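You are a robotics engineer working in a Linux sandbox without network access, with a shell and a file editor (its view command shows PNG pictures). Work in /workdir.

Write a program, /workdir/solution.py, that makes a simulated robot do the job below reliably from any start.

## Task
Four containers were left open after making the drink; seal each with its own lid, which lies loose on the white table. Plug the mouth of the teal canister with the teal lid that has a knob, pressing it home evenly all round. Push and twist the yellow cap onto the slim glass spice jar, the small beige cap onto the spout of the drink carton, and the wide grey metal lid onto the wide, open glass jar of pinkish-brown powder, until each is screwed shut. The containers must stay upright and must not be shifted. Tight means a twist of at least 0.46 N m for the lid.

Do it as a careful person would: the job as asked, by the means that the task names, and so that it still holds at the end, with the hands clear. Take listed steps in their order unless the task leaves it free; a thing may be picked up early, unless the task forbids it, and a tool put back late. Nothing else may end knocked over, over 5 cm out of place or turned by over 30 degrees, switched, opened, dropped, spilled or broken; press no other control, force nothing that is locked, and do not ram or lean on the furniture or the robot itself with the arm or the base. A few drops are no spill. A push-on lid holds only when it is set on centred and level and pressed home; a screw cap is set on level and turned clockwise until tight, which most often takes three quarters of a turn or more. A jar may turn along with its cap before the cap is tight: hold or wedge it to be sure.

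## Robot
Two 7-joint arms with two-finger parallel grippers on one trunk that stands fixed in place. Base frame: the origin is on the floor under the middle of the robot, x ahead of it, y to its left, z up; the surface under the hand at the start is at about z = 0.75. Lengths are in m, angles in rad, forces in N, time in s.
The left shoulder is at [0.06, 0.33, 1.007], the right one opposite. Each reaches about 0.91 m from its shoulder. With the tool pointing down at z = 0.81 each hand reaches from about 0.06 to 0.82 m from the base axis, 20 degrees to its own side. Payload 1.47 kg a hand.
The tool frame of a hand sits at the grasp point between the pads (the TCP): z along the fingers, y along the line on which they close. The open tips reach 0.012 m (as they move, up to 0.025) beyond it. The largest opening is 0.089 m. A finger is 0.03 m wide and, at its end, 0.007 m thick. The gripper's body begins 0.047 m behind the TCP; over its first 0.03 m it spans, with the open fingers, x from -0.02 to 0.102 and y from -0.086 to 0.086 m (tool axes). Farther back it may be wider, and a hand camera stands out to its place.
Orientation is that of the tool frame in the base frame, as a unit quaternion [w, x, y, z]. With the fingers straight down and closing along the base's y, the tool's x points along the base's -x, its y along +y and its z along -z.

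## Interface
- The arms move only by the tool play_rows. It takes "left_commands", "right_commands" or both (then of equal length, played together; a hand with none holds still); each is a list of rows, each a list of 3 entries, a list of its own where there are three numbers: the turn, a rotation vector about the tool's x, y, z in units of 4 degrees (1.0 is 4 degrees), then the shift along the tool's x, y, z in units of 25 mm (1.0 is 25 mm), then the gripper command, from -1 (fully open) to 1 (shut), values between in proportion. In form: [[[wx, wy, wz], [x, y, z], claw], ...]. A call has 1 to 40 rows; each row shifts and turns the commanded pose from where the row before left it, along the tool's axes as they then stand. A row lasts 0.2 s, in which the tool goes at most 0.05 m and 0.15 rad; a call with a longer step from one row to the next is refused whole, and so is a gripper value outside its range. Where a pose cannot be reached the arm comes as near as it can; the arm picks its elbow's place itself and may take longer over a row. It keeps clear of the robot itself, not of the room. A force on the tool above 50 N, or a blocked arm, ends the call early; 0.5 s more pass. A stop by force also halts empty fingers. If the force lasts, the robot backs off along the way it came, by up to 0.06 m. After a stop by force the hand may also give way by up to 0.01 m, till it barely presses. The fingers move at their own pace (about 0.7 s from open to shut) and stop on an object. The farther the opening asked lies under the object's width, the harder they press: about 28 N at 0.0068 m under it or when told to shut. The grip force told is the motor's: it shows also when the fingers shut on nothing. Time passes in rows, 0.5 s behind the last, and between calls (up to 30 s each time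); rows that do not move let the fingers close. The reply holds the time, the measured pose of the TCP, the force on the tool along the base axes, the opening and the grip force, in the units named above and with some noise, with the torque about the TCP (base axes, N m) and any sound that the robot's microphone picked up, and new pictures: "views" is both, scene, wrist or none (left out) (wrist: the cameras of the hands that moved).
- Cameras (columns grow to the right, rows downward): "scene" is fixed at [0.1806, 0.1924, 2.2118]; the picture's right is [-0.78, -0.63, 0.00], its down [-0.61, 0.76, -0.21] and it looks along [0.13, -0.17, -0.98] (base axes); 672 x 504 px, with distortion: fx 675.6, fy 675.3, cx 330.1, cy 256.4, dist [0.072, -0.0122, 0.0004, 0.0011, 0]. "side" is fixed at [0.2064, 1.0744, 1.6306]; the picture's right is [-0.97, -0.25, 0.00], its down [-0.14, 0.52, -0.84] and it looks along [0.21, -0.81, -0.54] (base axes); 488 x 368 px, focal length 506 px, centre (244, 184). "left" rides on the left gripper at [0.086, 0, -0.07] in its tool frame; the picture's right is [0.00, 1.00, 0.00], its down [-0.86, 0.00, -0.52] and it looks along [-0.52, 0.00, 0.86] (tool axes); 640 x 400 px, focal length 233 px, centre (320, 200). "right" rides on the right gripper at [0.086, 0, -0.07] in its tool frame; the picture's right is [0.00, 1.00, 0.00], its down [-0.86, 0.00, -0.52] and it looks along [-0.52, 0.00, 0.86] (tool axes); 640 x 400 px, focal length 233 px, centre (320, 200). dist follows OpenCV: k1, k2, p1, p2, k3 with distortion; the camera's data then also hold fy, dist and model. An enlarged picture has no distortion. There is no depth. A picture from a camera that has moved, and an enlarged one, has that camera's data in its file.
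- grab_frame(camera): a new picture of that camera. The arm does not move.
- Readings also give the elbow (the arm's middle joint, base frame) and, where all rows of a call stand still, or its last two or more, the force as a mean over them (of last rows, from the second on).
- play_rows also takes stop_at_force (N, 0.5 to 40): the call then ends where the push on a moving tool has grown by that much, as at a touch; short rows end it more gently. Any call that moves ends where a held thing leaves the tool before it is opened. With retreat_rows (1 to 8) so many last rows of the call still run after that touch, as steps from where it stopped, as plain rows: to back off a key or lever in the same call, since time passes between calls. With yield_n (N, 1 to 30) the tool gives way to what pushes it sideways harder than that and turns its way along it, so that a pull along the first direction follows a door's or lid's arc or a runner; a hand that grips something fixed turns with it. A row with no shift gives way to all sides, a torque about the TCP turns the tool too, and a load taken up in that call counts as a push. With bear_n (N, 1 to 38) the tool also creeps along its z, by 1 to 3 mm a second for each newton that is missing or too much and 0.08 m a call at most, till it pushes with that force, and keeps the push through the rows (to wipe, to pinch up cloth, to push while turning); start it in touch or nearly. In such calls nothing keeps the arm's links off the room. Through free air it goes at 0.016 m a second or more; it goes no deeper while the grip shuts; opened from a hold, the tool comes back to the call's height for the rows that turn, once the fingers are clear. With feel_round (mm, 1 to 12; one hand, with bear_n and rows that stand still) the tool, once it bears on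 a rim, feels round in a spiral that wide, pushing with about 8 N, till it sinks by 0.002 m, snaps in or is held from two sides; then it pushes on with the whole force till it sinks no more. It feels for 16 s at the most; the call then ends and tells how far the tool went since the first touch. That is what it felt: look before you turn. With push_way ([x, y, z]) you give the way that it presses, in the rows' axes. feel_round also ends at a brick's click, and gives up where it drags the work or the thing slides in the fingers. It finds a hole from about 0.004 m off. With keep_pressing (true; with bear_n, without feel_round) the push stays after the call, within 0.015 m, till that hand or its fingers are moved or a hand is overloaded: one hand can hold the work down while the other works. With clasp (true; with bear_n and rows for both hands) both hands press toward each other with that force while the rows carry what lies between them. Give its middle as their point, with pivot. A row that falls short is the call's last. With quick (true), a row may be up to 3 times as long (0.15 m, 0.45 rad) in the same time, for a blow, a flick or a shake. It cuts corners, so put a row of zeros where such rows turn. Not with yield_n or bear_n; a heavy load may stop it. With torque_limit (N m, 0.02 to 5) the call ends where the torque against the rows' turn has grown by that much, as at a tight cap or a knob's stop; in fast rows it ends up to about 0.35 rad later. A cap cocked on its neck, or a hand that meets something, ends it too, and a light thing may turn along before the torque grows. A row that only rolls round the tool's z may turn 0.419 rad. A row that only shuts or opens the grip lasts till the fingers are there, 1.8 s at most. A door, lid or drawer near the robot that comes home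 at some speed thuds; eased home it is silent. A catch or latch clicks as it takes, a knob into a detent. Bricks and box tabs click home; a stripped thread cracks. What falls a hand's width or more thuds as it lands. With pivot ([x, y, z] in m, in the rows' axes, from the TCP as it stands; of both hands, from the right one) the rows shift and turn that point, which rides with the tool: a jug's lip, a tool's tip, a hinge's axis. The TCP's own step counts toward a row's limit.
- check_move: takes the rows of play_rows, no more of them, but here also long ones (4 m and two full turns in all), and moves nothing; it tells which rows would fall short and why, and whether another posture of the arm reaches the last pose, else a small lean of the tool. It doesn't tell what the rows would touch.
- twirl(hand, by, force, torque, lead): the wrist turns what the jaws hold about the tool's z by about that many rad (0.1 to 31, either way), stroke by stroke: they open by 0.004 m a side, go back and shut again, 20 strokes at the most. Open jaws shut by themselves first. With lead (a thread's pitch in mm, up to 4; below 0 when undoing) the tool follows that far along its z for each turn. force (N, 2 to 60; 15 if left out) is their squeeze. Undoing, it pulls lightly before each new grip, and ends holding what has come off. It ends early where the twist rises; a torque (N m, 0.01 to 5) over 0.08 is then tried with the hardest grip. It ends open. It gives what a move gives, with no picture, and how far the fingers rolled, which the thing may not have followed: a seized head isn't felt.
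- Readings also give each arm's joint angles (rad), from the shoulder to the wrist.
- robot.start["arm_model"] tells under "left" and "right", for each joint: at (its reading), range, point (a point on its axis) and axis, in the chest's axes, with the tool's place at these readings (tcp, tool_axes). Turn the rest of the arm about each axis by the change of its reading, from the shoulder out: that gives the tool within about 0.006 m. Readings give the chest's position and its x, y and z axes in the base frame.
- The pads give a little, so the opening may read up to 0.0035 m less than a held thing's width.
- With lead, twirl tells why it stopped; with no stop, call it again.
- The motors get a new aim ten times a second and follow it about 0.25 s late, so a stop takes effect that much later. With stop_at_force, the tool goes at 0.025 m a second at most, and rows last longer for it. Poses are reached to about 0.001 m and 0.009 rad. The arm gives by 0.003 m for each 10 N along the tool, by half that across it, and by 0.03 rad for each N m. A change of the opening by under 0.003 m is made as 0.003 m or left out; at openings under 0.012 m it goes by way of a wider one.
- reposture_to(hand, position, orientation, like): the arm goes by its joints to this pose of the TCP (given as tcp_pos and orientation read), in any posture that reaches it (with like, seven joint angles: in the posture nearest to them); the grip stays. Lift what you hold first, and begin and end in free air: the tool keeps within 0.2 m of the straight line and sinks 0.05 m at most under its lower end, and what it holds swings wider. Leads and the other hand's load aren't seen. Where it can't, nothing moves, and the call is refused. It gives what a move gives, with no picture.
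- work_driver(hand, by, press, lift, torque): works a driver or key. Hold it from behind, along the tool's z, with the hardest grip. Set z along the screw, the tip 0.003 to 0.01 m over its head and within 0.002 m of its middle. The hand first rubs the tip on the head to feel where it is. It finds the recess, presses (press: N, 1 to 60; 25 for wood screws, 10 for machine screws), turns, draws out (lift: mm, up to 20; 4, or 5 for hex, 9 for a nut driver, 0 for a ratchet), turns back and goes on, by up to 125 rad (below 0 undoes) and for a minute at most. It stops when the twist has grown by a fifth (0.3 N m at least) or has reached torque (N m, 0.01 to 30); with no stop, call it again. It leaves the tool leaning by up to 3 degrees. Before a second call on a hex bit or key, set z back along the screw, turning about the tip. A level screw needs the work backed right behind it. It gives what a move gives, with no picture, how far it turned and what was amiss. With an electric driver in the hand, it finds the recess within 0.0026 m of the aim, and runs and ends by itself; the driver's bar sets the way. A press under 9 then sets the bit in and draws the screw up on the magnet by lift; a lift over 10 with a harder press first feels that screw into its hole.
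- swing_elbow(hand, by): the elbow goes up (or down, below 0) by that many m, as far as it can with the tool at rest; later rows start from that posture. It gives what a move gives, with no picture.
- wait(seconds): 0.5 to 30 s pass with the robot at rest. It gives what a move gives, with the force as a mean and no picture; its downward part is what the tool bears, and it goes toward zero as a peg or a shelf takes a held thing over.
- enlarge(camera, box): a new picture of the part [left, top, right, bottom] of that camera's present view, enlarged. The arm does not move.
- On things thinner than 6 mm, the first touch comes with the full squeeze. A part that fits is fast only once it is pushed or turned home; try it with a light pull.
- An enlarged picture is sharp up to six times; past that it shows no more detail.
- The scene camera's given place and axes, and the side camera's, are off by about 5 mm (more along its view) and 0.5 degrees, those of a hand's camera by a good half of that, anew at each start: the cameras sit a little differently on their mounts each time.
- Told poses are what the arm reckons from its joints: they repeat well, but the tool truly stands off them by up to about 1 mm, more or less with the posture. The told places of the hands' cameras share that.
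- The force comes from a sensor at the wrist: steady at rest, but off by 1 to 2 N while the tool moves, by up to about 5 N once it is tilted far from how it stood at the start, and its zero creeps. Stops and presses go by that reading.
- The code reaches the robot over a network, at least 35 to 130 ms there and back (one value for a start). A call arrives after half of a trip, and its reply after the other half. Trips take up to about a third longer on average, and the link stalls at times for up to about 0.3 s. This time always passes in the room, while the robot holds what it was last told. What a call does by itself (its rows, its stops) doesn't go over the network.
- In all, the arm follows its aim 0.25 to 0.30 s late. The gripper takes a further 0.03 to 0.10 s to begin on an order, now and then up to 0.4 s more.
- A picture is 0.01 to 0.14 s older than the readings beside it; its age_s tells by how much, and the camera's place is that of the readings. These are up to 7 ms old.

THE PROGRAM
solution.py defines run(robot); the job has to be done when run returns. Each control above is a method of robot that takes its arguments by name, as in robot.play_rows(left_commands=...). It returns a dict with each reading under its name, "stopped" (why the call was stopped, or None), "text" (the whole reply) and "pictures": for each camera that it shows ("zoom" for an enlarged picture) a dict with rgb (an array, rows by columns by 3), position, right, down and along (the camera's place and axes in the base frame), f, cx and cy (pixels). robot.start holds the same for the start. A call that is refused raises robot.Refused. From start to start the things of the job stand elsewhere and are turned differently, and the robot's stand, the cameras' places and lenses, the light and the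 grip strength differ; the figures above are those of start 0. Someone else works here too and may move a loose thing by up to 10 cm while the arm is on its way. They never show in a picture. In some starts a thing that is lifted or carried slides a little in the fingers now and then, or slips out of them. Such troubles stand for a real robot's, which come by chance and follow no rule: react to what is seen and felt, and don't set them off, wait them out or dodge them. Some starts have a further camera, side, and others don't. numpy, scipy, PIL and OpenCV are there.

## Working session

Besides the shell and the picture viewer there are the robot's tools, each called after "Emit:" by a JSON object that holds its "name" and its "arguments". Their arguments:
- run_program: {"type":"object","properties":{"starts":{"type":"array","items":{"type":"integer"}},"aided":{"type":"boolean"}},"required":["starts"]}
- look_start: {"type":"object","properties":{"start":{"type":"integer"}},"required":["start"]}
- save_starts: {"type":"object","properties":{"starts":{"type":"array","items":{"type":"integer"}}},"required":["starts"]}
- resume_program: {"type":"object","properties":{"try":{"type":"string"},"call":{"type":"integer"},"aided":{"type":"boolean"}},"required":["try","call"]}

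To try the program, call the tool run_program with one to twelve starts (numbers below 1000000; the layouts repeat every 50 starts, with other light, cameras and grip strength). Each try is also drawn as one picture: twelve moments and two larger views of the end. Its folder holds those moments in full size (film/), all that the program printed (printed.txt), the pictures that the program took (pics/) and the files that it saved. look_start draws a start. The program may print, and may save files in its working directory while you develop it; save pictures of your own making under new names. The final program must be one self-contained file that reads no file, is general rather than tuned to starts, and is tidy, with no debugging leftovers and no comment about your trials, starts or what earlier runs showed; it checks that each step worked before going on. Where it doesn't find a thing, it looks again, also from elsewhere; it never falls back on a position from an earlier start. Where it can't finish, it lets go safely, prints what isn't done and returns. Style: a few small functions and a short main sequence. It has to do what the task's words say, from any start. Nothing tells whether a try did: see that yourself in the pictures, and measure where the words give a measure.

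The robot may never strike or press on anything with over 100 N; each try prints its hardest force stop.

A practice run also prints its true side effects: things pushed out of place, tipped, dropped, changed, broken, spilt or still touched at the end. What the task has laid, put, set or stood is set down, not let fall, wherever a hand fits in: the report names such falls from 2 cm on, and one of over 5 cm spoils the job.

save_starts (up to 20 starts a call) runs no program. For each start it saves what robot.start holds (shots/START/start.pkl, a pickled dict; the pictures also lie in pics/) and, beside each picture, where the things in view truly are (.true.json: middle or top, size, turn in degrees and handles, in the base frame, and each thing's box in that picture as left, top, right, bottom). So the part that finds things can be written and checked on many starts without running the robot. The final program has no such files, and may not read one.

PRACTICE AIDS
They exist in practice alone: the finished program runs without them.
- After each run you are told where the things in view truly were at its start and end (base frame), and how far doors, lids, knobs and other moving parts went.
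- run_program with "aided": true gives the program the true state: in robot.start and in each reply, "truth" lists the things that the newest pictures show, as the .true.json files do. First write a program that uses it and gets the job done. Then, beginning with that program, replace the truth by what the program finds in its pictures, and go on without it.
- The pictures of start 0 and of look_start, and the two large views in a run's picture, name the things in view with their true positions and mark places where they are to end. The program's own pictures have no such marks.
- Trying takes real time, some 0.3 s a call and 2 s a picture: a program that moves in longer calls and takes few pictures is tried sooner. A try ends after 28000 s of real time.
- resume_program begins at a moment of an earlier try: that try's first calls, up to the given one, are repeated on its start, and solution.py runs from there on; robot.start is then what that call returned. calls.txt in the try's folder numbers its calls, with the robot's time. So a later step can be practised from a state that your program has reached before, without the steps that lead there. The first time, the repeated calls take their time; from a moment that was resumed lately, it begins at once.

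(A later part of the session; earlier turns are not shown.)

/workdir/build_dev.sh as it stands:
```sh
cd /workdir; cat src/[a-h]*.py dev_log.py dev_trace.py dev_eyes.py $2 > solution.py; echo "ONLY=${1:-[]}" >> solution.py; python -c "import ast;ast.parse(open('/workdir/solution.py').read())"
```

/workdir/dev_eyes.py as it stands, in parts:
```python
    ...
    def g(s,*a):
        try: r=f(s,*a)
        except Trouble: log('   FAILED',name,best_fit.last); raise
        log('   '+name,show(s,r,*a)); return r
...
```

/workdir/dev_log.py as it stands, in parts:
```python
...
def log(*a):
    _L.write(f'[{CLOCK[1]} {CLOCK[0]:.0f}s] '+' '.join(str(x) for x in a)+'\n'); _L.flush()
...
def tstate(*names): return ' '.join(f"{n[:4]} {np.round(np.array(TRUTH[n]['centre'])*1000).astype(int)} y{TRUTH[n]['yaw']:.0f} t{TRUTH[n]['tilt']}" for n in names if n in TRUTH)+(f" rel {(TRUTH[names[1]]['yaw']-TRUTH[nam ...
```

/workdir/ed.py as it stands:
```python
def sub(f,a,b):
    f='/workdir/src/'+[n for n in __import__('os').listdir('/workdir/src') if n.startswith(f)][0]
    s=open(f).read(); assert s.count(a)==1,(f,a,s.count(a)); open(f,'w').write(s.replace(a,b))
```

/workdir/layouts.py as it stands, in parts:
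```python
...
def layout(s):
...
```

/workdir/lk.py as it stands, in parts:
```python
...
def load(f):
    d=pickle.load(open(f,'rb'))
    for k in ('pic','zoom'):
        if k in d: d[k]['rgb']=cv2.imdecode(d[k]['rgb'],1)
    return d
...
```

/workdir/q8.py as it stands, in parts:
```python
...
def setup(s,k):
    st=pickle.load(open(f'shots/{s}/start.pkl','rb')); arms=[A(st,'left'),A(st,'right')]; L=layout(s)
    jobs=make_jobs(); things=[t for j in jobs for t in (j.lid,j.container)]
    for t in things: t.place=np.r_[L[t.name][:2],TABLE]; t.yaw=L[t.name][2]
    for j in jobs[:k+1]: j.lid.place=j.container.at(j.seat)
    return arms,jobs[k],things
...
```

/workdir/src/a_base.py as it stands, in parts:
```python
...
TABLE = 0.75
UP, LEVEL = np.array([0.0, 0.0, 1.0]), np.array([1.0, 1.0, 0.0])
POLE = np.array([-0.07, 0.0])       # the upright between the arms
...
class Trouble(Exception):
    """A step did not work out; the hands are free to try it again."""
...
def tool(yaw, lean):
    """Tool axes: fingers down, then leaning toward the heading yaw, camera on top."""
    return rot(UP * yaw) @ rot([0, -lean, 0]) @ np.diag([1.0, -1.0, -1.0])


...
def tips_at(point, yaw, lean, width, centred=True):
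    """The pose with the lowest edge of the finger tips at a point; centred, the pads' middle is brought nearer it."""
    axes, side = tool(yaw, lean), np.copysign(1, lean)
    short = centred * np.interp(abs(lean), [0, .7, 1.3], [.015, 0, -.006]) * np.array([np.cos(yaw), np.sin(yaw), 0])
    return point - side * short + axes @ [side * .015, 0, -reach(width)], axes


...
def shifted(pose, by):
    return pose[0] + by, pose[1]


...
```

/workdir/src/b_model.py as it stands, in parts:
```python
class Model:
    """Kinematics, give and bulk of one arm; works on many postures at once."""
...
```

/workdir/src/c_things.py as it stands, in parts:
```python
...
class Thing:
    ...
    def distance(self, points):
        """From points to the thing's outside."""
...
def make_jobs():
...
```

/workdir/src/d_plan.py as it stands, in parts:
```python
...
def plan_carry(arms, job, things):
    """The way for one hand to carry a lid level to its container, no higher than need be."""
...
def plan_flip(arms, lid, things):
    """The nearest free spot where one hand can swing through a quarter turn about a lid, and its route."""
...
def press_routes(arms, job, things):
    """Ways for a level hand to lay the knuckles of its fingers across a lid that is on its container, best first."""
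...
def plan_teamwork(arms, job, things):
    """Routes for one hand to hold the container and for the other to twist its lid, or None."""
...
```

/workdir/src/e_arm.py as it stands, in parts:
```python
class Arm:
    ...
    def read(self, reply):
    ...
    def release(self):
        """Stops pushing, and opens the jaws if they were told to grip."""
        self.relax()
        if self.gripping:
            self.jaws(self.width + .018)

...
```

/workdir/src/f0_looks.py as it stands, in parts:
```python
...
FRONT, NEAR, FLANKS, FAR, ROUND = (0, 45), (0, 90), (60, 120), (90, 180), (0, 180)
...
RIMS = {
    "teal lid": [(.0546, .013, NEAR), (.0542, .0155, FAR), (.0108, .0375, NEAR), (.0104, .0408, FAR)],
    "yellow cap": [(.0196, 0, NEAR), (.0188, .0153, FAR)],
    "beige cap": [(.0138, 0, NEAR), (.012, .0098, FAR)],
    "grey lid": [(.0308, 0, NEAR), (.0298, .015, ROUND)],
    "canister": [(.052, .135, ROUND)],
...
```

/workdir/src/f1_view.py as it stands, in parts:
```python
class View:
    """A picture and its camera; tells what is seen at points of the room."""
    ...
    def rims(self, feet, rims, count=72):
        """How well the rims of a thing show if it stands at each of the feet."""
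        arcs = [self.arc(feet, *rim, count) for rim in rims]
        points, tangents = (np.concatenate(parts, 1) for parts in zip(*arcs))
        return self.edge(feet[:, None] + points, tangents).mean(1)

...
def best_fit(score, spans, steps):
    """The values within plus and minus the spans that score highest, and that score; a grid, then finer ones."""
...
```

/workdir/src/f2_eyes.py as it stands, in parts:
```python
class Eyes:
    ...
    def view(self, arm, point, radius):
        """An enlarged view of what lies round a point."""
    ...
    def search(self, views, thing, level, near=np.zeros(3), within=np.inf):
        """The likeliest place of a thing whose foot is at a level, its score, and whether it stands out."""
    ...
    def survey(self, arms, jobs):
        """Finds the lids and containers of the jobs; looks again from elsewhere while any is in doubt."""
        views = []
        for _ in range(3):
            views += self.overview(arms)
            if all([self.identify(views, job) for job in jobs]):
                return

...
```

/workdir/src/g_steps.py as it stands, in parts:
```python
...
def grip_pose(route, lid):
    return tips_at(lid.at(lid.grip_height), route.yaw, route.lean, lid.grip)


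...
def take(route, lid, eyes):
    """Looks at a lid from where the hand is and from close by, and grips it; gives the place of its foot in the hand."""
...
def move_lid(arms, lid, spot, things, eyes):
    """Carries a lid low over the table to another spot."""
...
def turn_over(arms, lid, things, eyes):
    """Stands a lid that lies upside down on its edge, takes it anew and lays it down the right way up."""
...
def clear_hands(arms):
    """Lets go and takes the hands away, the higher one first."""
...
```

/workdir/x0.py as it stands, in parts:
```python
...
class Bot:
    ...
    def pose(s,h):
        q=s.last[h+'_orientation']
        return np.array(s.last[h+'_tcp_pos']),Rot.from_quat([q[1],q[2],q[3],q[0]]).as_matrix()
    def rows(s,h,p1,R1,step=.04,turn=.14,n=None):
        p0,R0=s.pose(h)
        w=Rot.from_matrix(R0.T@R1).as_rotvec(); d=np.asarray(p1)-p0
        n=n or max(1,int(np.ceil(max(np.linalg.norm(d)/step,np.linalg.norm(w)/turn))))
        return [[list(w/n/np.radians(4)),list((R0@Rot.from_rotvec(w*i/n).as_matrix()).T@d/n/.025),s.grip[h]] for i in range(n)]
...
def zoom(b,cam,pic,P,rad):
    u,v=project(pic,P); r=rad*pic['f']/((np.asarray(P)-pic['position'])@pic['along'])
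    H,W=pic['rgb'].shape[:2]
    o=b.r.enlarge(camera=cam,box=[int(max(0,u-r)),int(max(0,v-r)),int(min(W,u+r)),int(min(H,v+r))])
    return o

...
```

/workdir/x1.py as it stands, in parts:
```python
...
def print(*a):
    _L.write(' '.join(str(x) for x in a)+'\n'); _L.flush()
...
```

```bash
cd /workdir; python - <<'E'
from ed import sub
sub('f0',"# Edges of a finger",'''# How clearly the far edge of its inner floor shows, at the least, when a lid lies upside down.
FLOORS = {"yellow cap": .18, "beige cap": .3, "grey lid": .065}
# Edges of a finger''')
sub('f2',"""        thing.place = thing.place + shift @ ways * LEVEL
""","""        thing.place = thing.place + shift @ ways * LEVEL
        places = thing.place + .0005 * np.array(list(product(range(-2, 3), range(-2, 3), [0])))
        thing.upside_down = view.rims(places, [(thing.radius - .004, .002, FAR)]).max() > FLOORS.get(thing.name, 1)
""")
sub('d',"""    spots = [np.array([x, y, TABLE]) for x in np.arange(.38, .63, .06) for y in np.arange(-.3, .31, .06)]
""","""    inward = np.copysign(np.arange(0, .3, .05), -lid.place[1])
    spots = [np.array([x, y, TABLE]) for x in np.arange(.35, max(lid.place[0], .5), .05) for y in lid.place[1] + inward]
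""")
sub('g',"""    spot, route = plan_flip(arms, lid, things)
    move_lid(arms, lid, spot, things, eyes)
    arm, lid.upside_down = route.arm, False
""","""    clear_hands(arms)
    spot, route = plan_flip(arms, lid, things)
    move_lid(arms, lid, spot, things, eyes)
    arm = route.arm
""")
sub('g',"""    back, forth, rise = grip_pose(route, lid), grip_pose(route.trunk, lid), UP * (lid.radius - lid.height / 2)
""","""    forth, rise = grip_pose(route.trunk, lid), UP * (lid.radius - lid.height / 2)
    back = shifted(grip_pose(route, lid), tool(route.yaw, 0)[:, 0] * max(0, .0185 - lid.radius))    # a small cap must jut out
""")
sub('g',"""        set_down(arm, lid, put)
    clear_hands(arms)
""","""        set_down(arm, lid, put)
""")
sub('g',"""    foot = take(pick, lid, eyes)
    try:
""","""    foot = take(pick, lid, eyes)
    if lid.upside_down and job.tries > 1:
        turn_over(arms, lid, things, eyes)
        raise Trouble(f"the {lid.name} had fallen upside down")
    try:
""")
sub('h',"range(1, 7)","range(1, 9)")
E
python - <<'E'
exec(open('/workdir/src/a_base.py').read())
for lean in (-.42,1.15):
    p,a=tips_at(np.zeros(3),0,lean,.027); print(lean,[(p+a@[x,0,.025]).round(4) for x in(-.015,.015)])
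E
cat > dev_flip.py <<'E'
_sd=set_down
def set_down(arm,lid,pose):
    _sd(arm,lid,pose); arm.robot.grab_frame(camera=arm.name); log('set_down',f'{(arm.pose[0][2]-pose[0][2])*1000:.1f}',tstate(lid.name))
_att=attempt
def attempt(arms,job,jobs,eyes,look):
    if not job.screwed:
        things=[t for j in jobs for t in (j.lid,j.container)]
        eyes.survey(arms,jobs)
        for j in jobs[1:]:
            try: turn_over(arms,j.lid,things,eyes)
            except Trouble as e: log('PREP',e)
            clear_hands(arms)
        eyes.survey(arms,jobs); log('READY',*[tstate(j.lid.name) for j in jobs[1:]]); return False
    job.tries=max(job.tries,2)
    return _att(arms,job,jobs,eyes,look)
def twist(route,job,*a): route.arm.release(); return True
def tighten_held(*a): return True
tighten_pressed=tighten_held
E
sh build_dev.sh "[]" dev_flip.py
```

```text
-0.42 [array([-0.0214,  0.    ,  0.0122]), array([0.006, 0.   , 0.   ])]
1.15 [array([0.0045, 0.    , 0.    ]), array([0.0168, 0.    , 0.0274])]
```

Emit:
{"name": "run_program", "arguments": {"starts": [50,54,58,74,33], "aided": true}}

```text
start 50: the program ran to its end; ended at 947 s after 578 calls; force stops 0; side effects: none; picture: runs/061_start50/film.png
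truly, at the start (base frame, m): canister middle [0.563, -0.198, 0.817], turned -97.0 degrees; spice jar middle [0.28, 0.123, 0.8], turned 157.0 degrees; almond drink carton middle [0.264, -0.053, 0.851], turned -117.0 degrees; carob jar middle [0.785, 0.1, 0.801], turned -1.0 degrees; lid middle [0.415, 0.22, 0.759], turned -90.0 degrees; lid middle [0.345, -0.28, 0.755], turned -90.0 degrees; lid middle [0.495, 0.31, 0.757], turned -90.0 degrees; lid middle [0.565, 0.04, 0.772], turned -90.0 degrees
truly, at the end (base frame, m): canister middle [0.563, -0.198, 0.817], turned -97.0 degrees; spice jar middle [0.28, 0.122, 0.8], turned 158.0 degrees; almond drink carton middle [0.264, -0.053, 0.851], turned -117.0 degrees; carob jar middle [0.784, 0.1, 0.801], turned 0.0 degrees
truly, parts that move: syrup bottle flip lid turns from 0 (shut) to 150 (open) degrees: -0 at the start, -0 to -0 on the way, -0 at the end; kitchen scale tare button slides from 0 (shut) to 2 (open) mm: -0 at the start, -0 to -0 on the way, -0 at the end
canister: not done: 
spice jar: sealed
carton: sealed
wide jar: sealed

start 54: the program ran to its end; ended at 1104 s after 672 calls; force stops 0; side effects: scale tare was pressed out of turn; picture: runs/061_start54/film.png
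truly, at the start (base frame, m): canister middle [0.276, -0.153, 0.817], turned 52.0 degrees; spice jar middle [0.546, -0.009, 0.8], turned -5.0 degrees; almond drink carton middle [0.267, -0.412, 0.851], turned -62.0 degrees; carob jar middle [0.842, 0.022, 0.801], turned -77.0 degrees; lid middle [0.45, 0.063, 0.759], turned -90.0 degrees; lid middle [0.53, 0.153, 0.757], turned -90.0 degrees
truly, at the end (base frame, m): canister middle [0.276, -0.153, 0.817], turned 52.0 degrees; spice jar middle [0.547, -0.009, 0.8], turned -5.0 degrees; almond drink carton middle [0.267, -0.412, 0.851], turned -62.0 degrees; carob jar middle [0.842, 0.022, 0.801], turned -77.0 degrees; lid middle [0.267, -0.412, 0.954], turned -65.0 degrees
truly, parts that move: kitchen scale tare button slides from 0 (shut) to 2 (open) mm: -0 at the start, -0 to 1.5 on the way, -0 at the end; syrup bottle flip lid turns from 0 (shut) to 150 (open) degrees: -0 at the start, -0 to -0 on the way, -0 at the end
canister: not done: 
spice jar: sealed
carton: sealed
wide jar: not done: the hand met something on its way down to the grey lid

start 58: the program ran to its end; ended at 1381 s after 874 calls; force stops 0; side effects: none; picture: runs/061_start58/film.png
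truly, at the start (base frame, m): canister middle [0.413, 0.032, 0.817], turned -13.0 degrees; spice jar middle [0.573, 0.207, 0.8], turned 53.0 degrees; almond drink carton middle [0.616, -0.164, 0.851], turned 68.0 degrees; carob jar middle [0.874, 0.236, 0.801], turned 38.0 degrees; lid middle [0.504, 0.22, 0.759], turned -90.0 degrees; lid middle [0.434, -0.28, 0.755], turned -90.0 degrees; lid middle [0.584, 0.31, 0.757], turned -90.0 degrees; kitchen scale tare button middle [0.622, 0.441, 0.769], slid to -0.0 (shut 0.0, open 0.002)
truly, at the end (base frame, m): canister middle [0.413, 0.032, 0.817], turned -13.0 degrees; spice jar middle [0.572, 0.208, 0.8], turned 54.0 degrees; almond drink carton middle [0.617, -0.164, 0.851], turned 68.0 degrees; carob jar middle [0.874, 0.234, 0.801], turned 38.0 degrees
truly, parts that move: kitchen scale tare button slides from 0 (shut) to 2 (open) mm: -0 at the start, -0 to -0 on the way, -0 at the end; syrup bottle flip lid turns from 0 (shut) to 150 (open) degrees: -0 at the start, -0 to -0 on the way, -0 at the end
canister: not done: 
spice jar: sealed
carton: sealed
wide jar: sealed

start 74: the program ran to its end; ended at 1674 s after 1157 calls; force stops 0; side effects: none; picture: runs/061_start74/film.png
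truly, at the start (base frame, m): canister middle [0.476, 0.016, 0.817], turned -23.0 degrees; spice jar middle [0.408, 0.165, 0.8], turned -40.0 degrees; almond drink carton middle [0.403, -0.245, 0.851], turned -69.0 degrees; carob jar middle [0.849, 0.196, 0.801], turned -95.0 degrees
truly, at the end (base frame, m): canister middle [0.476, 0.016, 0.817], turned -23.0 degrees; spice jar middle [0.408, 0.165, 0.8], turned -40.0 degrees; almond drink carton middle [0.403, -0.244, 0.851], turned -69.0 degrees; carob jar middle [0.849, 0.196, 0.801], turned -95.0 degrees; lid middle [0.403, -0.244, 0.954], turned -116.0 degrees
truly, parts that move: kitchen scale tare button slides from 0 (shut) to 2 (open) mm: -0 at the start, -0 to -0 on the way, -0 at the end; syrup bottle flip lid turns from 0 (shut) to 150 (open) degrees: -0 at the start, -0 to -0 on the way, -0 at the end
canister: not done: 
spice jar: not done: no arm has room to turn the yellow cap over
carton: sealed
wide jar: sealed

start 33: the program ran to its end; ended at 1038 s after 649 calls; force stops 0; side effects: none; picture: runs/061_start33/film.png
truly, at the start (base frame, m): canister middle [0.481, -0.125, 0.817], turned 40.0 degrees; spice jar middle [0.628, 0.07, 0.8], turned -51.0 degrees; almond drink carton middle [0.657, -0.266, 0.851], turned 75.0 degrees; carob jar middle [0.913, 0.296, 0.801], turned 164.0 degrees; lid middle [0.53, -0.284, 0.755], turned -90.0 degrees
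truly, at the end (base frame, m): canister middle [0.481, -0.125, 0.817], turned 40.0 degrees; spice jar middle [0.627, 0.07, 0.8], turned -51.0 degrees; almond drink carton middle [0.657, -0.266, 0.851], turned 75.0 degrees; carob jar middle [0.914, 0.295, 0.801], turned 164.0 degrees
truly, parts that move: kitchen scale tare button slides from 0 (shut) to 2 (open) mm: -0 at the start, -0 to -0 on the way, -0 at the end; syrup bottle flip lid turns from 0 (shut) to 150 (open) degrees: -0 at the start, -0 to -0 on the way, -0 at the end
canister: not done: 
spice jar: sealed
carton: not done: the beige cap is not where it was seen before
wide jar: sealed
```

```bash
cd /workdir; for s in 50 54 58 74 33; do echo "== $s"; grep -E "READY|JOB|TROUBLE|PREP|Trace|Error|set_down" runs/061_start$s/log.txt | sed -n '/READY/,$p' | sed -E 's/^\[[0-9]+ [0-9]+s\] *//; s/set_down [-0-9.]+ \w+ //; s/ y-?[0-9]+ / /g; s/\[[ 0-9-]+ ([0-9]+)\] t/z\1t/g; s/TROUBLE \w+ \w+ False/T:/; s/the \w+ \w+ had fallen upside down/flip/; s/ (cap|lid)//g' | cut -c1-60 | tr '\n' '|'; echo; done
```

```text
== 50
READY yell z759t180 beig z756t178 grey z757t180|z760t178|z770t90|z759t0|T: flip|JOB yellow True |z756t180|z764t90|z755t0|T: flip|JOB beige True |z758t180|z758t180|T: the grey is not between the fingers|z758t180|z781t90|z757t0|T: flip|JOB grey True |
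== 54
READY yell z759t180 beig z756t179 grey z757t0|z759t180|z759t180|z759t180|T: flip|JOB yellow True |z756t180|z763t90|z755t0|T: flip|JOB beige True |T: the hand met something on its way down to the grey|T: the hand met something on its way down to the grey|z767t161|z770t155|T: the grey is not between the fingers|T: the hand met something on its way down to the grey|T: the hand met something on its way down to the grey|T: the hand met something on its way down to the grey|T: the hand met something on its way down to the grey|T: the hand met something on its way down to the grey|
== 58
READY yell z759t180 beig z755t180 grey z757t180|z759t180|z770t90|z759t0|T: flip|JOB yellow True |z755t180|z764t90|z755t0|T: flip|JOB beige True |z757t180|z781t90|z757t0|T: flip|z757t0|z780t90|z757t180|T: flip|z758t180|z759t178|T: the grey is not between the fingers|z758t180|z758t179|T: the grey is not between the fingers|z757t180|z764t168|T: the grey is not between the fingers|z757t180|z780t90|z757t0|T: flip|JOB grey True |
== 74
READY yell z759t180 beig z766t90 grey z757t180|T: no arm has room to turn the yellow over|T: no arm has room to turn the yellow over|T: no arm has room to turn the yellow over|T: no arm has room to turn the yellow over|T: no arm has room to turn the yellow over|T: no arm has room to turn the yellow over|T: no arm has room to turn the yellow over|T: no arm has room to turn the yellow over|z756t180|z764t89|z755t0|T: flip|JOB beige True |T: the grey does not go onto the wide jar|T: the grey does not go onto the wide jar|T: the grey does not go onto the wide jar|z757t180|z781t90|z757t0|T: flip|JOB grey True |
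== 33
READY yell z759t180 beig z767t90 grey z757t180|z759t180|z770t90|z759t0|T: flip|JOB yellow True |T: the right hand did not get where it was sent (stopped in |T: the beige is not where it was seen before|T: the beige is not between the fingers|T: the beige is not between the fingers|T: the beige is not between the fingers|T: the beige is not where it was seen before|T: the beige is not between the fingers|T: the beige is not where it was seen before|z758t180|z781t90|z757t0|T: flip|JOB grey True |
```

```bash
cd /workdir; for s in 74 33; do grep -E "READY|PREP|set_down|TEXT" runs/061_start$s/log.txt | sed -n '1,/READY/p' | grep -E "beig|PREP|TEXT" | cut -c1-170; done; grep -E "TEXT" runs/061_start33/log.txt | cut -c1-200 | head -3; grep -E "calibrate" runs/061_start74/log.txt | head -4; grep -B3 -A1 "in_hand" runs/061_start74/log.txt | grep "locate grey"; ls runs/061_start74/pics | tail -3; ls runs/05[0-8]*_start{4,54,104} -d 2>/dev/null
```

```text
[79 126s] set_down 0.6 beig [ 499 -142  755] y-90 t0
[96 159s] set_down 3.1 beig [ 497 -143  766] y-139 t90
[99 165s] PREP the beige cap is not between the fingers
[141 239s] PREP the grey lid is not between the fingers
[157 268s] READY yell [551 203 759] y171 t180 beig [ 497 -143  766] y-139 t90 grey [621 299 757] y-115 t180
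[79 125s] set_down 0.3 beig [ 499 -279  755] y-90 t0
[96 157s] set_down 3.2 beig [ 499 -280  767] y-50 t90
[99 164s] PREP the beige cap is not between the fingers
[139 236s] PREP the grey lid is not between the fingers
[155 264s] READY yell [549 214 759] y89 t180 beig [ 499 -280  767] y-50 t90 grey [618 317 757] y-145 t180
[302 496s]    TEXT: play_rows ['stopped in row 2 (right hand): the held thing left the tool; the commanded pose is now the measured one']
[3 5s]    calibrate [0.1 0.7 8.8] 0.78
[10 14s]    calibrate [-3.5 -1.8  5.6] 0.81
[500 844s]    locate grey lid [-2.4  0.4] 0.45
[502 845s]    locate grey lid [-0.8  1.5] 0.53
[678 1056s]    locate grey lid [-2.3 -0. ] 0.43
[680 1058s]    locate grey lid [-1.3  1.2] 0.55
[864 1277s]    locate grey lid [-1.3  0.8] 0.43
[866 1279s]    locate grey lid [-0.1  1.8] 0.52
[1130 1639s]    locate grey lid [-1.2  0.5] 0.41
[1132 1640s]    locate grey lid [-1.6  1.6] 0.43
934_zoom.png
968_zoom.json
968_zoom.png
runs/053_start104
```

```bash
cd /workdir; grep -E "beig" runs/061_start33/log.txt | sed -n '/READY/,$p' | cut -c1-130 | head -14; python - <<'E'
import glob,re,json,numpy as np
from PIL import Image
fs=sorted(glob.glob('runs/061_start33/pics/*zoom.png'),key=lambda f:int(f.split('/')[-1].split('_')[0]))
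sel=[f for f in fs if json.load(open(f[:-4]+'.json'))['position'][1]<-.1]
print(len(sel)); sel=sel[7:19]
W=Image.new('RGB',(200*6,150*2))
for i,f in enumerate(sel): W.paste(Image.open(f).resize((200,150)),(200*(i%6),150*(i//6)))
W.save('v/flip.png')
E
```

```text
[155 264s] READY yell [549 214 759] y89 t180 beig [ 499 -280  767] y-50 t90 grey [618 317 757] y-145 t180
[230 386s]    search beige cap 0.47 True [-22. -12.]
[242 405s]    search beige cap 0.49 True [-22. -12.]
[279 464s]    locate beige cap [-20.2 -11.9] 0.47
[281 465s]    locate beige cap [-19.4 -12.7] 0.46
[295 489s]    locate beige cap [ 1.4 -0.5] 0.44
[297 490s]    locate beige cap [ 1.7 -0.7] 0.44
[306 503s] TROUBLE beige cap False the right hand did not get where it was sent (stopped in row 2 (right hand): the held thing lef
[318 519s]    search beige cap 0.26 True [-1. -1.]
[318 519s]    search beige cap 0.17 True [158.  23.]
[327 540s] TROUBLE beige cap False the beige cap is not where it was seen before
[339 554s]    search beige cap 0.16 True [-1.  2.]
[339 554s]    search beige cap 0.19 True [161.  23.]
[351 573s]    search beige cap 0.19 True [-1.  2.]
22
```

View /workdir/v/flip.png

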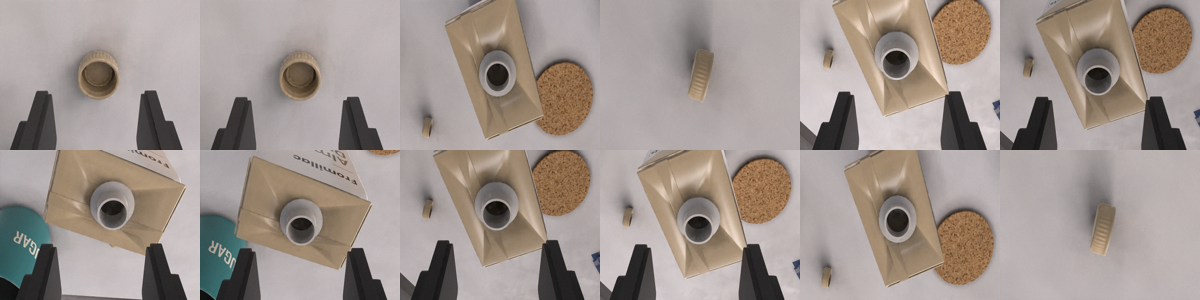

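```bash
cd /workdir; cat > r5.py <<'E'
import pickle,glob,json,re
from PIL import Image
exec(''.join(open(f'src/{n}.py').read() for n in ('a_base','c_things','f0_looks','f1_view')))
np.set_printoptions(precision=2,suppress=True,linewidth=200)
lid=make_jobs()[3].lid; sh=.0005*np.array(list(product(range(-2,3),range(-2,3),[0]))); rows=[]
for d in sorted(glob.glob('runs/061_*')+glob.glob('runs/058_*')):
    m=re.search(r'calibrate \[(.*?)\]',open(d+'/log.txt').read()); off=np.array(m[1].split(),float)/1000
    for f in glob.glob(d+'/pics/*zoom.json'):
        j=json.load(open(f)); p={k:np.array(j[k]) for k in ('position','right','down','along')}; p.update({k:j[k] for k in('f','cx','cy')})
        if not .83<p['position'][2]<.97 or p['position'][1]<0: continue
        p['rgb']=np.array(Image.open(f[:-5]+'.png').convert('RGB')); h,w=p['rgb'].shape[:2]
        ray=p['along']+p['right']*(w/2-p['cx'])/p['f']+p['down']*(h/2-p['cy'])/p['f']
        if ray[2]>-.5: continue
        t=(.765-p['position'][2])/ray[2]; c=p['position']+t*ray; c[2]=.75
        if abs(w/2/p['f']*t-.0525)>.004: continue
        x=-.857*p['down']-.515*p['along']; z=-.515*p['down']+.857*p['along']
        v=View(p,np.array([x,p['right'],z]).T@off,max(1,p['f']*.00033/t))
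        by,sc=best_fit(lambda b:v.rims(c+np.c_[b,0*b[:,0]],RIMS['grey lid']),[.012]*2,[.001]*2)
        if sc<.3: continue
        c=c+np.r_[by,0]; rows.append((v,c,d[5:]))
def s(v,c,r): return v.rims(c+sh,r).max()
X=np.array([[s(v,c,[(.0265,.002,FAR)]),s(v,c,[(.028,.015,ROUND)]),s(v,c,[(.0275,.015,NEAR)]),s(v,c,[(.0265,.003,FAR)])] for v,c,_ in rows])
o=X[:,1].argsort()
for k in range(4): print(' '.join(f'{x*100:.0f}' for x in X[o,k]))
print(' '.join(rows[i][2][2] for i in o))
E
python r5.py
```

```text
Traceback (most recent call last):
  File "/workdir/r5.py", line 23, in <module>
    o=X[:,1].argsort()
      ~^^^^^
IndexError: too many indices for array: array is 1-dimensional, but 2 were indexed
```

```bash
cd /workdir; sed -i 's/if abs(w\/2\/p\[.f.\]\*t-.0525)>.004: continue/if not .04<w\/2\/p["f"]*t<.075: continue/' r5.py; python r5.py 2>&1 | tail -6; python - <<'E'
import json; print({k:v for k,v in json.load(open('/workdir/runs/061_start74/pics/968_zoom.json')).items()})
E
```

```text
Traceback (most recent call last):
  File "/workdir/r5.py", line 23, in <module>
    o=X[:,1].argsort()
      ~^^^^^
IndexError: too many indices for array: array is 1-dimensional, but 2 were indexed
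{'position': [0.8531, 0.2006, 1.016], 'right': [0.4945, -0.8692, 0.0045], 'down': [-0.8407, -0.4795, -0.2517], 'along': [0.2209, 0.1207, -0.9678], 'f': 477.3, 'cx': 324.1, 'cy': 51.3, 'age_s': 0.026}
```

```bash
cd /workdir; sed -e 's/        if not .04<w/        print(w,h,round(w\/2\/p["f"]*t,3),c)\n        if not .04<w/' -e 's/        if sc<.3: continue/        print(sc)\n        if sc<.3: continue/' r5.py > r6.py; timeout 100 python r6.py 2>&1 | head -8
```

```text
640 400 0.123 [0.39 0.13 0.75]
640 400 0.083 [0.63 0.36 0.75]
640 400 0.149 [0.69 0.09 0.75]
640 400 0.155 [0.72 0.26 0.75]
640 400 0.155 [0.72 0.26 0.75]
640 400 0.154 [0.72 0.27 0.75]
640 400 0.068 [0.55 0.27 0.75]
0.17390747577827165
```

```bash
cd /workdir; sed -i 's/if not .04<w\/2\/p\["f"\]\*t<.075: continue/if not .048<h\/2\/p["f"]*t<.058: continue/' r5.py; python r5.py 2>&1 | tail -6
```

```text
1 2 3 3 2 8 4 2 4 1 2 2 1 1 1 -0 2 2 2 1 0 10 12 1 5 0 4 4 -0 -1 18 12 14 12 15 15 14 18 9 14 10 23 16 15 21 14 14 23 15 16 13 12 18 18 17 15 18 13 13 16 22 18 22 15 6 6 6 17 8 15 18 20 15 13 18 16 12 11
16 19 19 21 21 23 23 23 24 27 27 27 28 28 28 28 28 28 29 29 30 31 34 34 34 35 35 36 36 37 37 38 39 39 39 39 40 41 42 42 42 43 44 45 46 47 47 48 48 49 49 49 50 50 50 50 51 51 51 52 52 52 53 53 53 53 54 54 54 56 56 56 58 59 60 61 61 63
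8 13 13 4 5 5 21 18 28 17 29 36 31 33 33 31 34 29 35 33 27 27 19 39 44 41 41 42 32 31 18 56 27 52 23 23 25 17 40 27 35 26 27 29 21 31 30 27 32 34 31 31 70 70 34 35 32 35 33 34 33 30 38 36 54 61 62 32 50 66 35 46 47 64 61 62 67 46
2 1 3 4 2 9 4 2 5 1 2 2 1 1 1 0 2 3 1 1 2 10 13 1 5 1 5 4 -0 -1 19 11 17 12 15 16 17 21 8 17 9 23 17 17 27 15 15 23 17 18 15 14 17 17 19 17 19 16 15 18 25 20 22 17 7 8 8 20 9 15 19 21 16 13 18 17 12 9
1 1 1 1 1 1 1 1 1 1 1 8 1 1 1 1 8 8 1 8 8 1 1 1 8 1 8 8 1 1 1 1 1 1 1 1 1 1 1 1 1 1 1 1 1 1 1 1 1 1 1 1 1 1 1 1 1 1 1 1 1 1 1 1 1 1 1 1 1 1 1 1 1 1 1 1 1 1
```

```bash
cd /workdir; python - <<'E'
from ed import sub
sub('f0','''# How clearly the far edge of its inner floor shows, at the least, when a lid lies upside down.
FLOORS = {"yellow cap": .18, "beige cap": .3, "grey lid": .065}
''','''# Inner edges of a lid that lies upside down, and how clearly they must show in all.
HOLLOWS = {
    "yellow cap": ([(.0155, .002, FAR)], .18),
    "beige cap": ([(.0095, .002, FAR)], .3),
    "grey lid": ([(.0265, .002, FAR), (.028, .015, ROUND)], .46),
}
''')
sub('f2',"""        places = thing.place + .0005 * np.array(list(product(range(-2, 3), range(-2, 3), [0])))
        thing.upside_down = view.rims(places, [(thing.radius - .004, .002, FAR)]).max() > FLOORS.get(thing.name, 1)
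""","""        rims, enough = HOLLOWS.get(thing.name, ([], 0))
        places = thing.place + .0005 * np.array(list(product(range(-2, 3), range(-2, 3), [0])))
        thing.upside_down = sum(view.rims(places, [rim]).max() for rim in rims) > enough
""")
sub('d',"np.arange(0, .3, .05), -lid","np.arange(.06, .4, .05), -lid")
sub('d',"np.arange(.35, max(lid.place[0], .5), .05)","np.arange(.35, .66, .05)")
E
cat > r7.py <<'E'
exec(open('q8.py').read().split('def rooms')[0])
for s in range(int(sys.argv[1]),35,2):
  row=[]
  for k in (0,1,2,3):
    arms,job,things=setup(s,k); L=layout(s); on=job.lid.place; job.lid.place=np.r_[L[job.lid.name][:2],TABLE]
    try: plan_carry(arms,job,things); c='c'
    except Trouble: c='NOCARRY'
    job.lid.place=on
    if k in(1,2): c+='t' if plan_teamwork(arms,job,things) else 'NOTEAM'
    if k==3: c+='p' if press_routes(arms,job,things) else 'NOPRESS'
    row.append(c)
  print(s,'' if row==['c','ct','ct','cp'] else row,end='| ',flush=True)
E
(python r7.py 0 > o1.txt 2>&1 &); python r7.py 1 > o2.txt 2>&1; sleep 5; cat o1.txt; echo; cat o2.txt
```

```text
Still running in the background as job /tmp/bash_jobs.1000/a5349b31b5fc (pid 14603).
```

```bash
cd /workdir; sleep 60; cat o1.txt; echo; cat o2.txt; pgrep -f r7.py
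```

```text
0 | 2 | 4 | 6 | 8 | 10 | 12 | 14 | 16 | 18 | 20 | 22 | 24 ['c', 'ct', 'NOCARRYt', 'cp']| 26 ['c', 'ct', 'NOCARRYt', 'cp']| 28 | 30 | 
1 | 3 | 5 | 7 | 9 ['c', 'cNOTEAM', 'cNOTEAM', 'cp']| 11 | 13 | 15 ['c', 'cNOTEAM', 'ct', 'cp']| 17 | 19 | 21 | 23 | 25 | 27 | 29 | 31 | 33 | 14608
```

```bash
cd /workdir; cat > r8.py <<'E'
exec(open('q8.py').read().split('def rooms')[0])
np.set_printoptions(precision=3,suppress=True,linewidth=200)
_b=Model.bulk
for s in (24,26):
  for mode in (0,1):
    def bulk(self,j,w):
        c,r=_b(self,j,w); r=r.copy()
        if mode==0: r[21:23]=.021; c[:,21:23]=c[:,18:19]
        return c,r
    Model.bulk=bulk
    arms,job,things=setup(s,2); L=layout(s); job.lid.place=np.r_[L[job.lid.name][:2],TABLE]
    try:
        r=plan_carry(arms,job,things); print(s,mode,r.arm.name,np.degrees([r.yaw,r.trunk.yaw]),r.lean,r.score,r.poses[2][0],job.lid.place,job.container.place)
        c,rad=_b(r.arm.model,np.vstack([r.joints,r.trunk.joints]),.045)
        for t in things[1::2]: g=t.distance(c)-rad; print('   ',t.name,g.min(0)[18:].round(3))
        print('   pole',(np.linalg.norm(c[...,:2]-POLE,axis=2)-rad).min(0)[18:])
    except Trouble as e: print(s,mode,e,job.lid.place,job.container.place,job.container.yaw)
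E
python r8.py
```

```text
24 0 no arm has room to carry the beige cap to the carton [ 0.43 -0.28  0.75] [ 0.403 -0.245  0.75 ] -1.2042771838760873
24 1 no arm has room to carry the beige cap to the carton [ 0.43 -0.28  0.75] [ 0.403 -0.245  0.75 ] -1.2042771838760873
26 0 no arm has room to carry the beige cap to the carton [ 0.43 -0.28  0.75] [ 0.389 -0.264  0.75 ] 0.10471975511965978
26 1 no arm has room to carry the beige cap to the carton [ 0.43 -0.28  0.75] [ 0.389 -0.264  0.75 ] 0.10471975511965978
```

```bash
cd /workdir; pkill -f r7.py; sh build_dev.sh "[]"
```

```text
(no output)
```

Emit:
{"name": "run_program", "arguments": {"starts": [76,126,29,4,120,82,63,57,110,69], "aided": true}}

```text
start 76: the program ran to its end; ended at 868 s after 542 calls; force stops 1, the hardest at 50 N; side effects: none; picture: runs/062_start76/film.png
truly, at the start (base frame, m): canister middle [0.463, 0.017, 0.817], turned -55.0 degrees; spice jar middle [0.729, 0.208, 0.8], turned -137.0 degrees; almond drink carton middle [0.389, -0.264, 0.851], turned 6.0 degrees; carob jar middle [0.786, 0.343, 0.801], turned -66.0 degrees; lid middle [0.579, 0.22, 0.759], turned -90.0 degrees; lid middle [0.509, -0.28, 0.755], turned -90.0 degrees
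truly, at the end (base frame, m): canister middle [0.463, 0.017, 0.817], turned -55.0 degrees; spice jar middle [0.73, 0.207, 0.8], turned 134.0 degrees; almond drink carton middle [0.391, -0.26, 0.851], turned -2.0 degrees; carob jar middle [0.786, 0.346, 0.801], turned -121.0 degrees; lid middle [0.391, -0.26, 0.951], turned 50.0 degrees
truly, parts that move: syrup bottle flip lid turns from 0 (shut) to 150 (open) degrees: -0 at the start, -0 to -0 on the way, -0 at the end; kitchen scale tare button slides from 0 (shut) to 2 (open) mm: -0 at the start, -0 to -0 on the way, -0 at the end
canister: sealed
spice jar: not done: the yellow cap is on, but did not prove to be tight
carton: sealed
wide jar: sealed

start 126: the program ran to its end; ended at 813 s after 505 calls; force stops 0; side effects: none; picture: runs/062_start126/film.png
truly, at the start (base frame, m): canister middle [0.463, 0.017, 0.817], turned -55.0 degrees; spice jar middle [0.729, 0.208, 0.8], turned -137.0 degrees; almond drink carton middle [0.389, -0.264, 0.851], turned 6.0 degrees; carob jar middle [0.786, 0.343, 0.801], turned -66.0 degrees; lid middle [0.509, -0.28, 0.755], turned -90.0 degrees
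truly, at the end (base frame, m): canister middle [0.463, 0.017, 0.817], turned -55.0 degrees; spice jar middle [0.731, 0.205, 0.8], turned 133.0 degrees; almond drink carton middle [0.386, -0.261, 0.851], turned 1.0 degrees; carob jar middle [0.787, 0.341, 0.801], turned -115.0 degrees; lid middle [0.386, -0.261, 0.951], turned 24.0 degrees
truly, parts that move: kitchen scale tare button slides from 0 (shut) to 2 (open) mm: -0 at the start, -0 to -0 on the way, -0 at the end; syrup bottle flip lid turns from 0 (shut) to 150 (open) degrees: -0 at the start, -0 to -0 on the way, -0 at the end
canister: sealed
spice jar: not done: the yellow cap is on, but did not prove to be tight
carton: sealed
wide jar: sealed

start 29: the program ran to its end; ended at 951 s after 558 calls; force stops 2, the hardest at 51 N; side effects: none; picture: runs/062_start29/film.png
truly, at the start (base frame, m): canister middle [0.333, 0.112, 0.817], turned 154.0 degrees; spice jar middle [0.773, 0.198, 0.8], turned 106.0 degrees; almond drink carton middle [0.366, -0.032, 0.851], turned -142.0 degrees; carob jar middle [0.933, 0.316, 0.801], turned 1.0 degrees; lid middle [0.537, 0.27, 0.759], turned -90.0 degrees
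truly, at the end (base frame, m): canister middle [0.333, 0.112, 0.817], turned 154.0 degrees; spice jar middle [0.778, 0.197, 0.8], turned 85.0 degrees; almond drink carton middle [0.366, -0.032, 0.851], turned -144.0 degrees; carob jar middle [0.935, 0.318, 0.801], turned -88.0 degrees
truly, parts that move: syrup bottle flip lid turns from 0 (shut) to 150 (open) degrees: -0 at the start, -0 to -0 on the way, -0 at the end; kitchen scale tare button slides from 0 (shut) to 2 (open) mm: -0 at the start, -0 to -0 on the way, -0 at the end
canister: sealed
spice jar: sealed
carton: sealed
wide jar: sealed

start 4: the program ran to its end; ended at 708 s after 471 calls; force stops 0; side effects: none; picture: runs/062_start4/film.png
truly, at the start (base frame, m): canister middle [0.276, -0.153, 0.817], turned 52.0 degrees; spice jar middle [0.546, -0.009, 0.8], turned -5.0 degrees; almond drink carton middle [0.267, -0.412, 0.851], turned -62.0 degrees; carob jar middle [0.842, 0.022, 0.801], turned -77.0 degrees; lid middle [0.45, 0.063, 0.759], turned -90.0 degrees; lid middle [0.53, 0.153, 0.757], turned -90.0 degrees; kitchen scale tare button middle [0.522, 0.241, 0.769], slid to -0.0 (shut 0.0, open 0.002); lid middle [0.6, -0.117, 0.772], turned -90.0 degrees; kitchen scale middle [0.605, 0.3, 0.759], turned -87.0 degrees
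truly, at the end (base frame, m): canister middle [0.276, -0.153, 0.817], turned 52.0 degrees; spice jar middle [0.548, -0.008, 0.8], turned -18.0 degrees; almond drink carton middle [0.269, -0.409, 0.851], turned -70.0 degrees; carob jar middle [0.843, 0.023, 0.801], turned -101.0 degrees; lid middle [0.269, -0.409, 0.951], turned -8.0 degrees; lid middle [0.276, -0.153, 0.893], turned -33.0 degrees
truly, parts that move: kitchen scale tare button slides from 0 (shut) to 2 (open) mm: -0 at the start, -0 to -0 on the way, -0 at the end; syrup bottle flip lid turns from 0 (shut) to 150 (open) degrees: -0 at the start, -0 to -0 on the way, -0 at the end
canister: sealed
spice jar: sealed
carton: sealed
wide jar: sealed

start 120: the program ran to its end; ended at 645 s after 400 calls; force stops 0; side effects: none; picture: runs/062_start120/film.png
truly, at the start (base frame, m): canister middle [0.586, 0.068, 0.817], turned -116.0 degrees; spice jar middle [0.669, 0.228, 0.8], turned -37.0 degrees; almond drink carton middle [0.57, -0.153, 0.851], turned -169.0 degrees; carob jar middle [0.8, 0.3, 0.801], turned -88.0 degrees; lid middle [0.6, 0.264, 0.759], turned -90.0 degrees; lid middle [0.68, 0.354, 0.757], turned -90.0 degrees
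truly, at the end (base frame, m): canister middle [0.586, 0.068, 0.817], turned -116.0 degrees; spice jar middle [0.668, 0.23, 0.8], turned -52.0 degrees; almond drink carton middle [0.566, -0.154, 0.851], turned -176.0 degrees; carob jar middle [0.8, 0.302, 0.801], turned -137.0 degrees
truly, parts that move: kitchen scale tare button slides from 0 (shut) to 2 (open) mm: -0 at the start, -0 to -0 on the way, -0 at the end; syrup bottle flip lid turns from 0 (shut) to 150 (open) degrees: -0 at the start, -0 to -0 on the way, -0 at the end
canister: sealed
spice jar: sealed
carton: sealed
wide jar: sealed

start 82: the program ran to its end; ended at 610 s after 369 calls; force stops 0; side effects: none; picture: runs/062_start82/film.png
truly, at the start (base frame, m): canister middle [0.405, -0.099, 0.817], turned -63.0 degrees; spice jar middle [0.537, 0.035, 0.8], turned 111.0 degrees; almond drink carton middle [0.514, -0.357, 0.851], turned -56.0 degrees; carob jar middle [0.789, 0.203, 0.801], turned -105.0 degrees; lid middle [0.543, 0.27, 0.759], turned -90.0 degrees
truly, at the end (base frame, m): canister middle [0.405, -0.099, 0.817], turned -63.0 degrees; spice jar middle [0.536, 0.038, 0.8], turned 97.0 degrees; almond drink carton middle [0.514, -0.358, 0.851], turned -58.0 degrees; carob jar middle [0.79, 0.203, 0.801], turned -153.0 degrees; lid middle [0.514, -0.358, 0.951], turned -61.0 degrees
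truly, parts that move: syrup bottle flip lid turns from 0 (shut) to 150 (open) degrees: -0 at the start, -0 to -0 on the way, -0 at the end; kitchen scale tare button slides from 0 (shut) to 2 (open) mm: -0 at the start, -0 to -0 on the way, -0 at the end
canister: sealed
spice jar: sealed
carton: sealed
wide jar: sealed

start 63: the program ran to its end; ended at 577 s after 349 calls; force stops 0; side effects: none; picture: runs/062_start63/film.png
truly, at the start (base frame, m): canister middle [0.492, -0.129, 0.817], turned 121.0 degrees; spice jar middle [0.477, 0.118, 0.8], turned -101.0 degrees; almond drink carton middle [0.726, -0.273, 0.851], turned -25.0 degrees; carob jar middle [0.75, 0.271, 0.801], turned -102.0 degrees; lid middle [0.468, -0.33, 0.755], turned -90.0 degrees; lid middle [0.538, 0.17, 0.759], turned -90.0 degrees
truly, at the end (base frame, m): canister middle [0.492, -0.129, 0.817], turned 121.0 degrees; spice jar middle [0.48, 0.114, 0.8], turned -114.0 degrees; almond drink carton middle [0.724, -0.275, 0.851], turned -32.0 degrees; carob jar middle [0.75, 0.273, 0.801], turned -133.0 degrees
truly, parts that move: kitchen scale tare button slides from 0 (shut) to 2 (open) mm: -0 at the start, -0 to -0 on the way, -0 at the end; syrup bottle flip lid turns from 0 (shut) to 150 (open) degrees: -0 at the start, -0 to -0 on the way, -0 at the end
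canister: sealed
spice jar: sealed
carton: sealed
wide jar: sealed

start 57: the program ran to its end; ended at 586 s after 376 calls; force stops 0; side effects: none; picture: runs/062_start57/film.png
truly, at the start (base frame, m): canister middle [0.429, 0.097, 0.817], turned -124.0 degrees; spice jar middle [0.47, 0.294, 0.8], turned 143.0 degrees; almond drink carton middle [0.37, -0.197, 0.851], turned -152.0 degrees; carob jar middle [0.729, 0.206, 0.801], turned 45.0 degrees; lid middle [0.55, 0.251, 0.759], turned -90.0 degrees
truly, at the end (base frame, m): canister middle [0.429, 0.097, 0.817], turned -124.0 degrees; spice jar middle [0.467, 0.295, 0.8], turned 128.0 degrees; almond drink carton middle [0.37, -0.198, 0.851], turned -157.0 degrees; carob jar middle [0.73, 0.21, 0.801], turned 14.0 degrees; lid middle [0.37, -0.198, 0.951], turned 81.0 degrees; lid middle [0.467, 0.295, 0.845], turned 23.0 degrees
truly, parts that move: kitchen scale tare button slides from 0 (shut) to 2 (open) mm: -0 at the start, -0 to -0 on the way, -0 at the end; syrup bottle flip lid turns from 0 (shut) to 150 (open) degrees: -0 at the start, -0 to -0 on the way, -0 at the end
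canister: sealed
spice jar: sealed
carton: sealed
wide jar: sealed

start 110: the program ran to its end; ended at 715 s after 474 calls; force stops 1, the hardest at 50 N; side effects: none; picture: runs/062_start110/film.png
truly, at the start (base frame, m): canister middle [0.378, -0.023, 0.817], turned -150.0 degrees; spice jar middle [0.528, 0.149, 0.8], turned -8.0 degrees; almond drink carton middle [0.352, -0.326, 0.851], turned -177.0 degrees; carob jar middle [0.69, 0.325, 0.801], turned 180.0 degrees; lid middle [0.449, -0.28, 0.755], turned -90.0 degrees
truly, at the end (base frame, m): canister middle [0.378, -0.023, 0.817], turned -150.0 degrees; spice jar middle [0.524, 0.148, 0.8], turned -33.0 degrees; almond drink carton middle [0.351, -0.329, 0.851], turned -179.0 degrees; carob jar middle [0.69, 0.328, 0.801], turned 128.0 degrees; lid middle [0.351, -0.329, 0.951], turned 26.0 degrees
truly, parts that move: kitchen scale tare button slides from 0 (shut) to 2 (open) mm: -0 at the start, -0 to -0 on the way, -0 at the end
canister: sealed
spice jar: sealed
carton: sealed
wide jar: sealed

start 69: the program ran to its end; ended at 652 s after 394 calls; force stops 0; side effects: none; picture: runs/062_start69/film.png
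truly, at the start (base frame, m): canister middle [0.468, -0.084, 0.817], turned 178.0 degrees; spice jar middle [0.452, 0.061, 0.8], turned 107.0 degrees; almond drink carton middle [0.66, -0.272, 0.851], turned -151.0 degrees; carob jar middle [0.817, 0.1, 0.801], turned -71.0 degrees; lid middle [0.479, 0.12, 0.759], turned -90.0 degrees; lid middle [0.409, -0.38, 0.755], turned -90.0 degrees; lid middle [0.559, 0.21, 0.757], turned -90.0 degrees; lid middle [0.629, -0.06, 0.772], turned -90.0 degrees
truly, at the end (base frame, m): canister middle [0.468, -0.085, 0.817], turned 178.0 degrees; spice jar middle [0.451, 0.061, 0.8], turned 86.0 degrees; almond drink carton middle [0.659, -0.269, 0.851], turned -159.0 degrees; carob jar middle [0.819, 0.102, 0.801], turned -119.0 degrees
truly, parts that move: kitchen scale tare button slides from 0 (shut) to 2 (open) mm: -0 at the start, -0 to -0 on the way, -0 at the end; syrup bottle flip lid turns from 0 (shut) to 150 (open) degrees: -0 at the start, -0 to -0 on the way, -0 at the end
canister: sealed
spice jar: sealed
carton: sealed
wide jar: sealed
```

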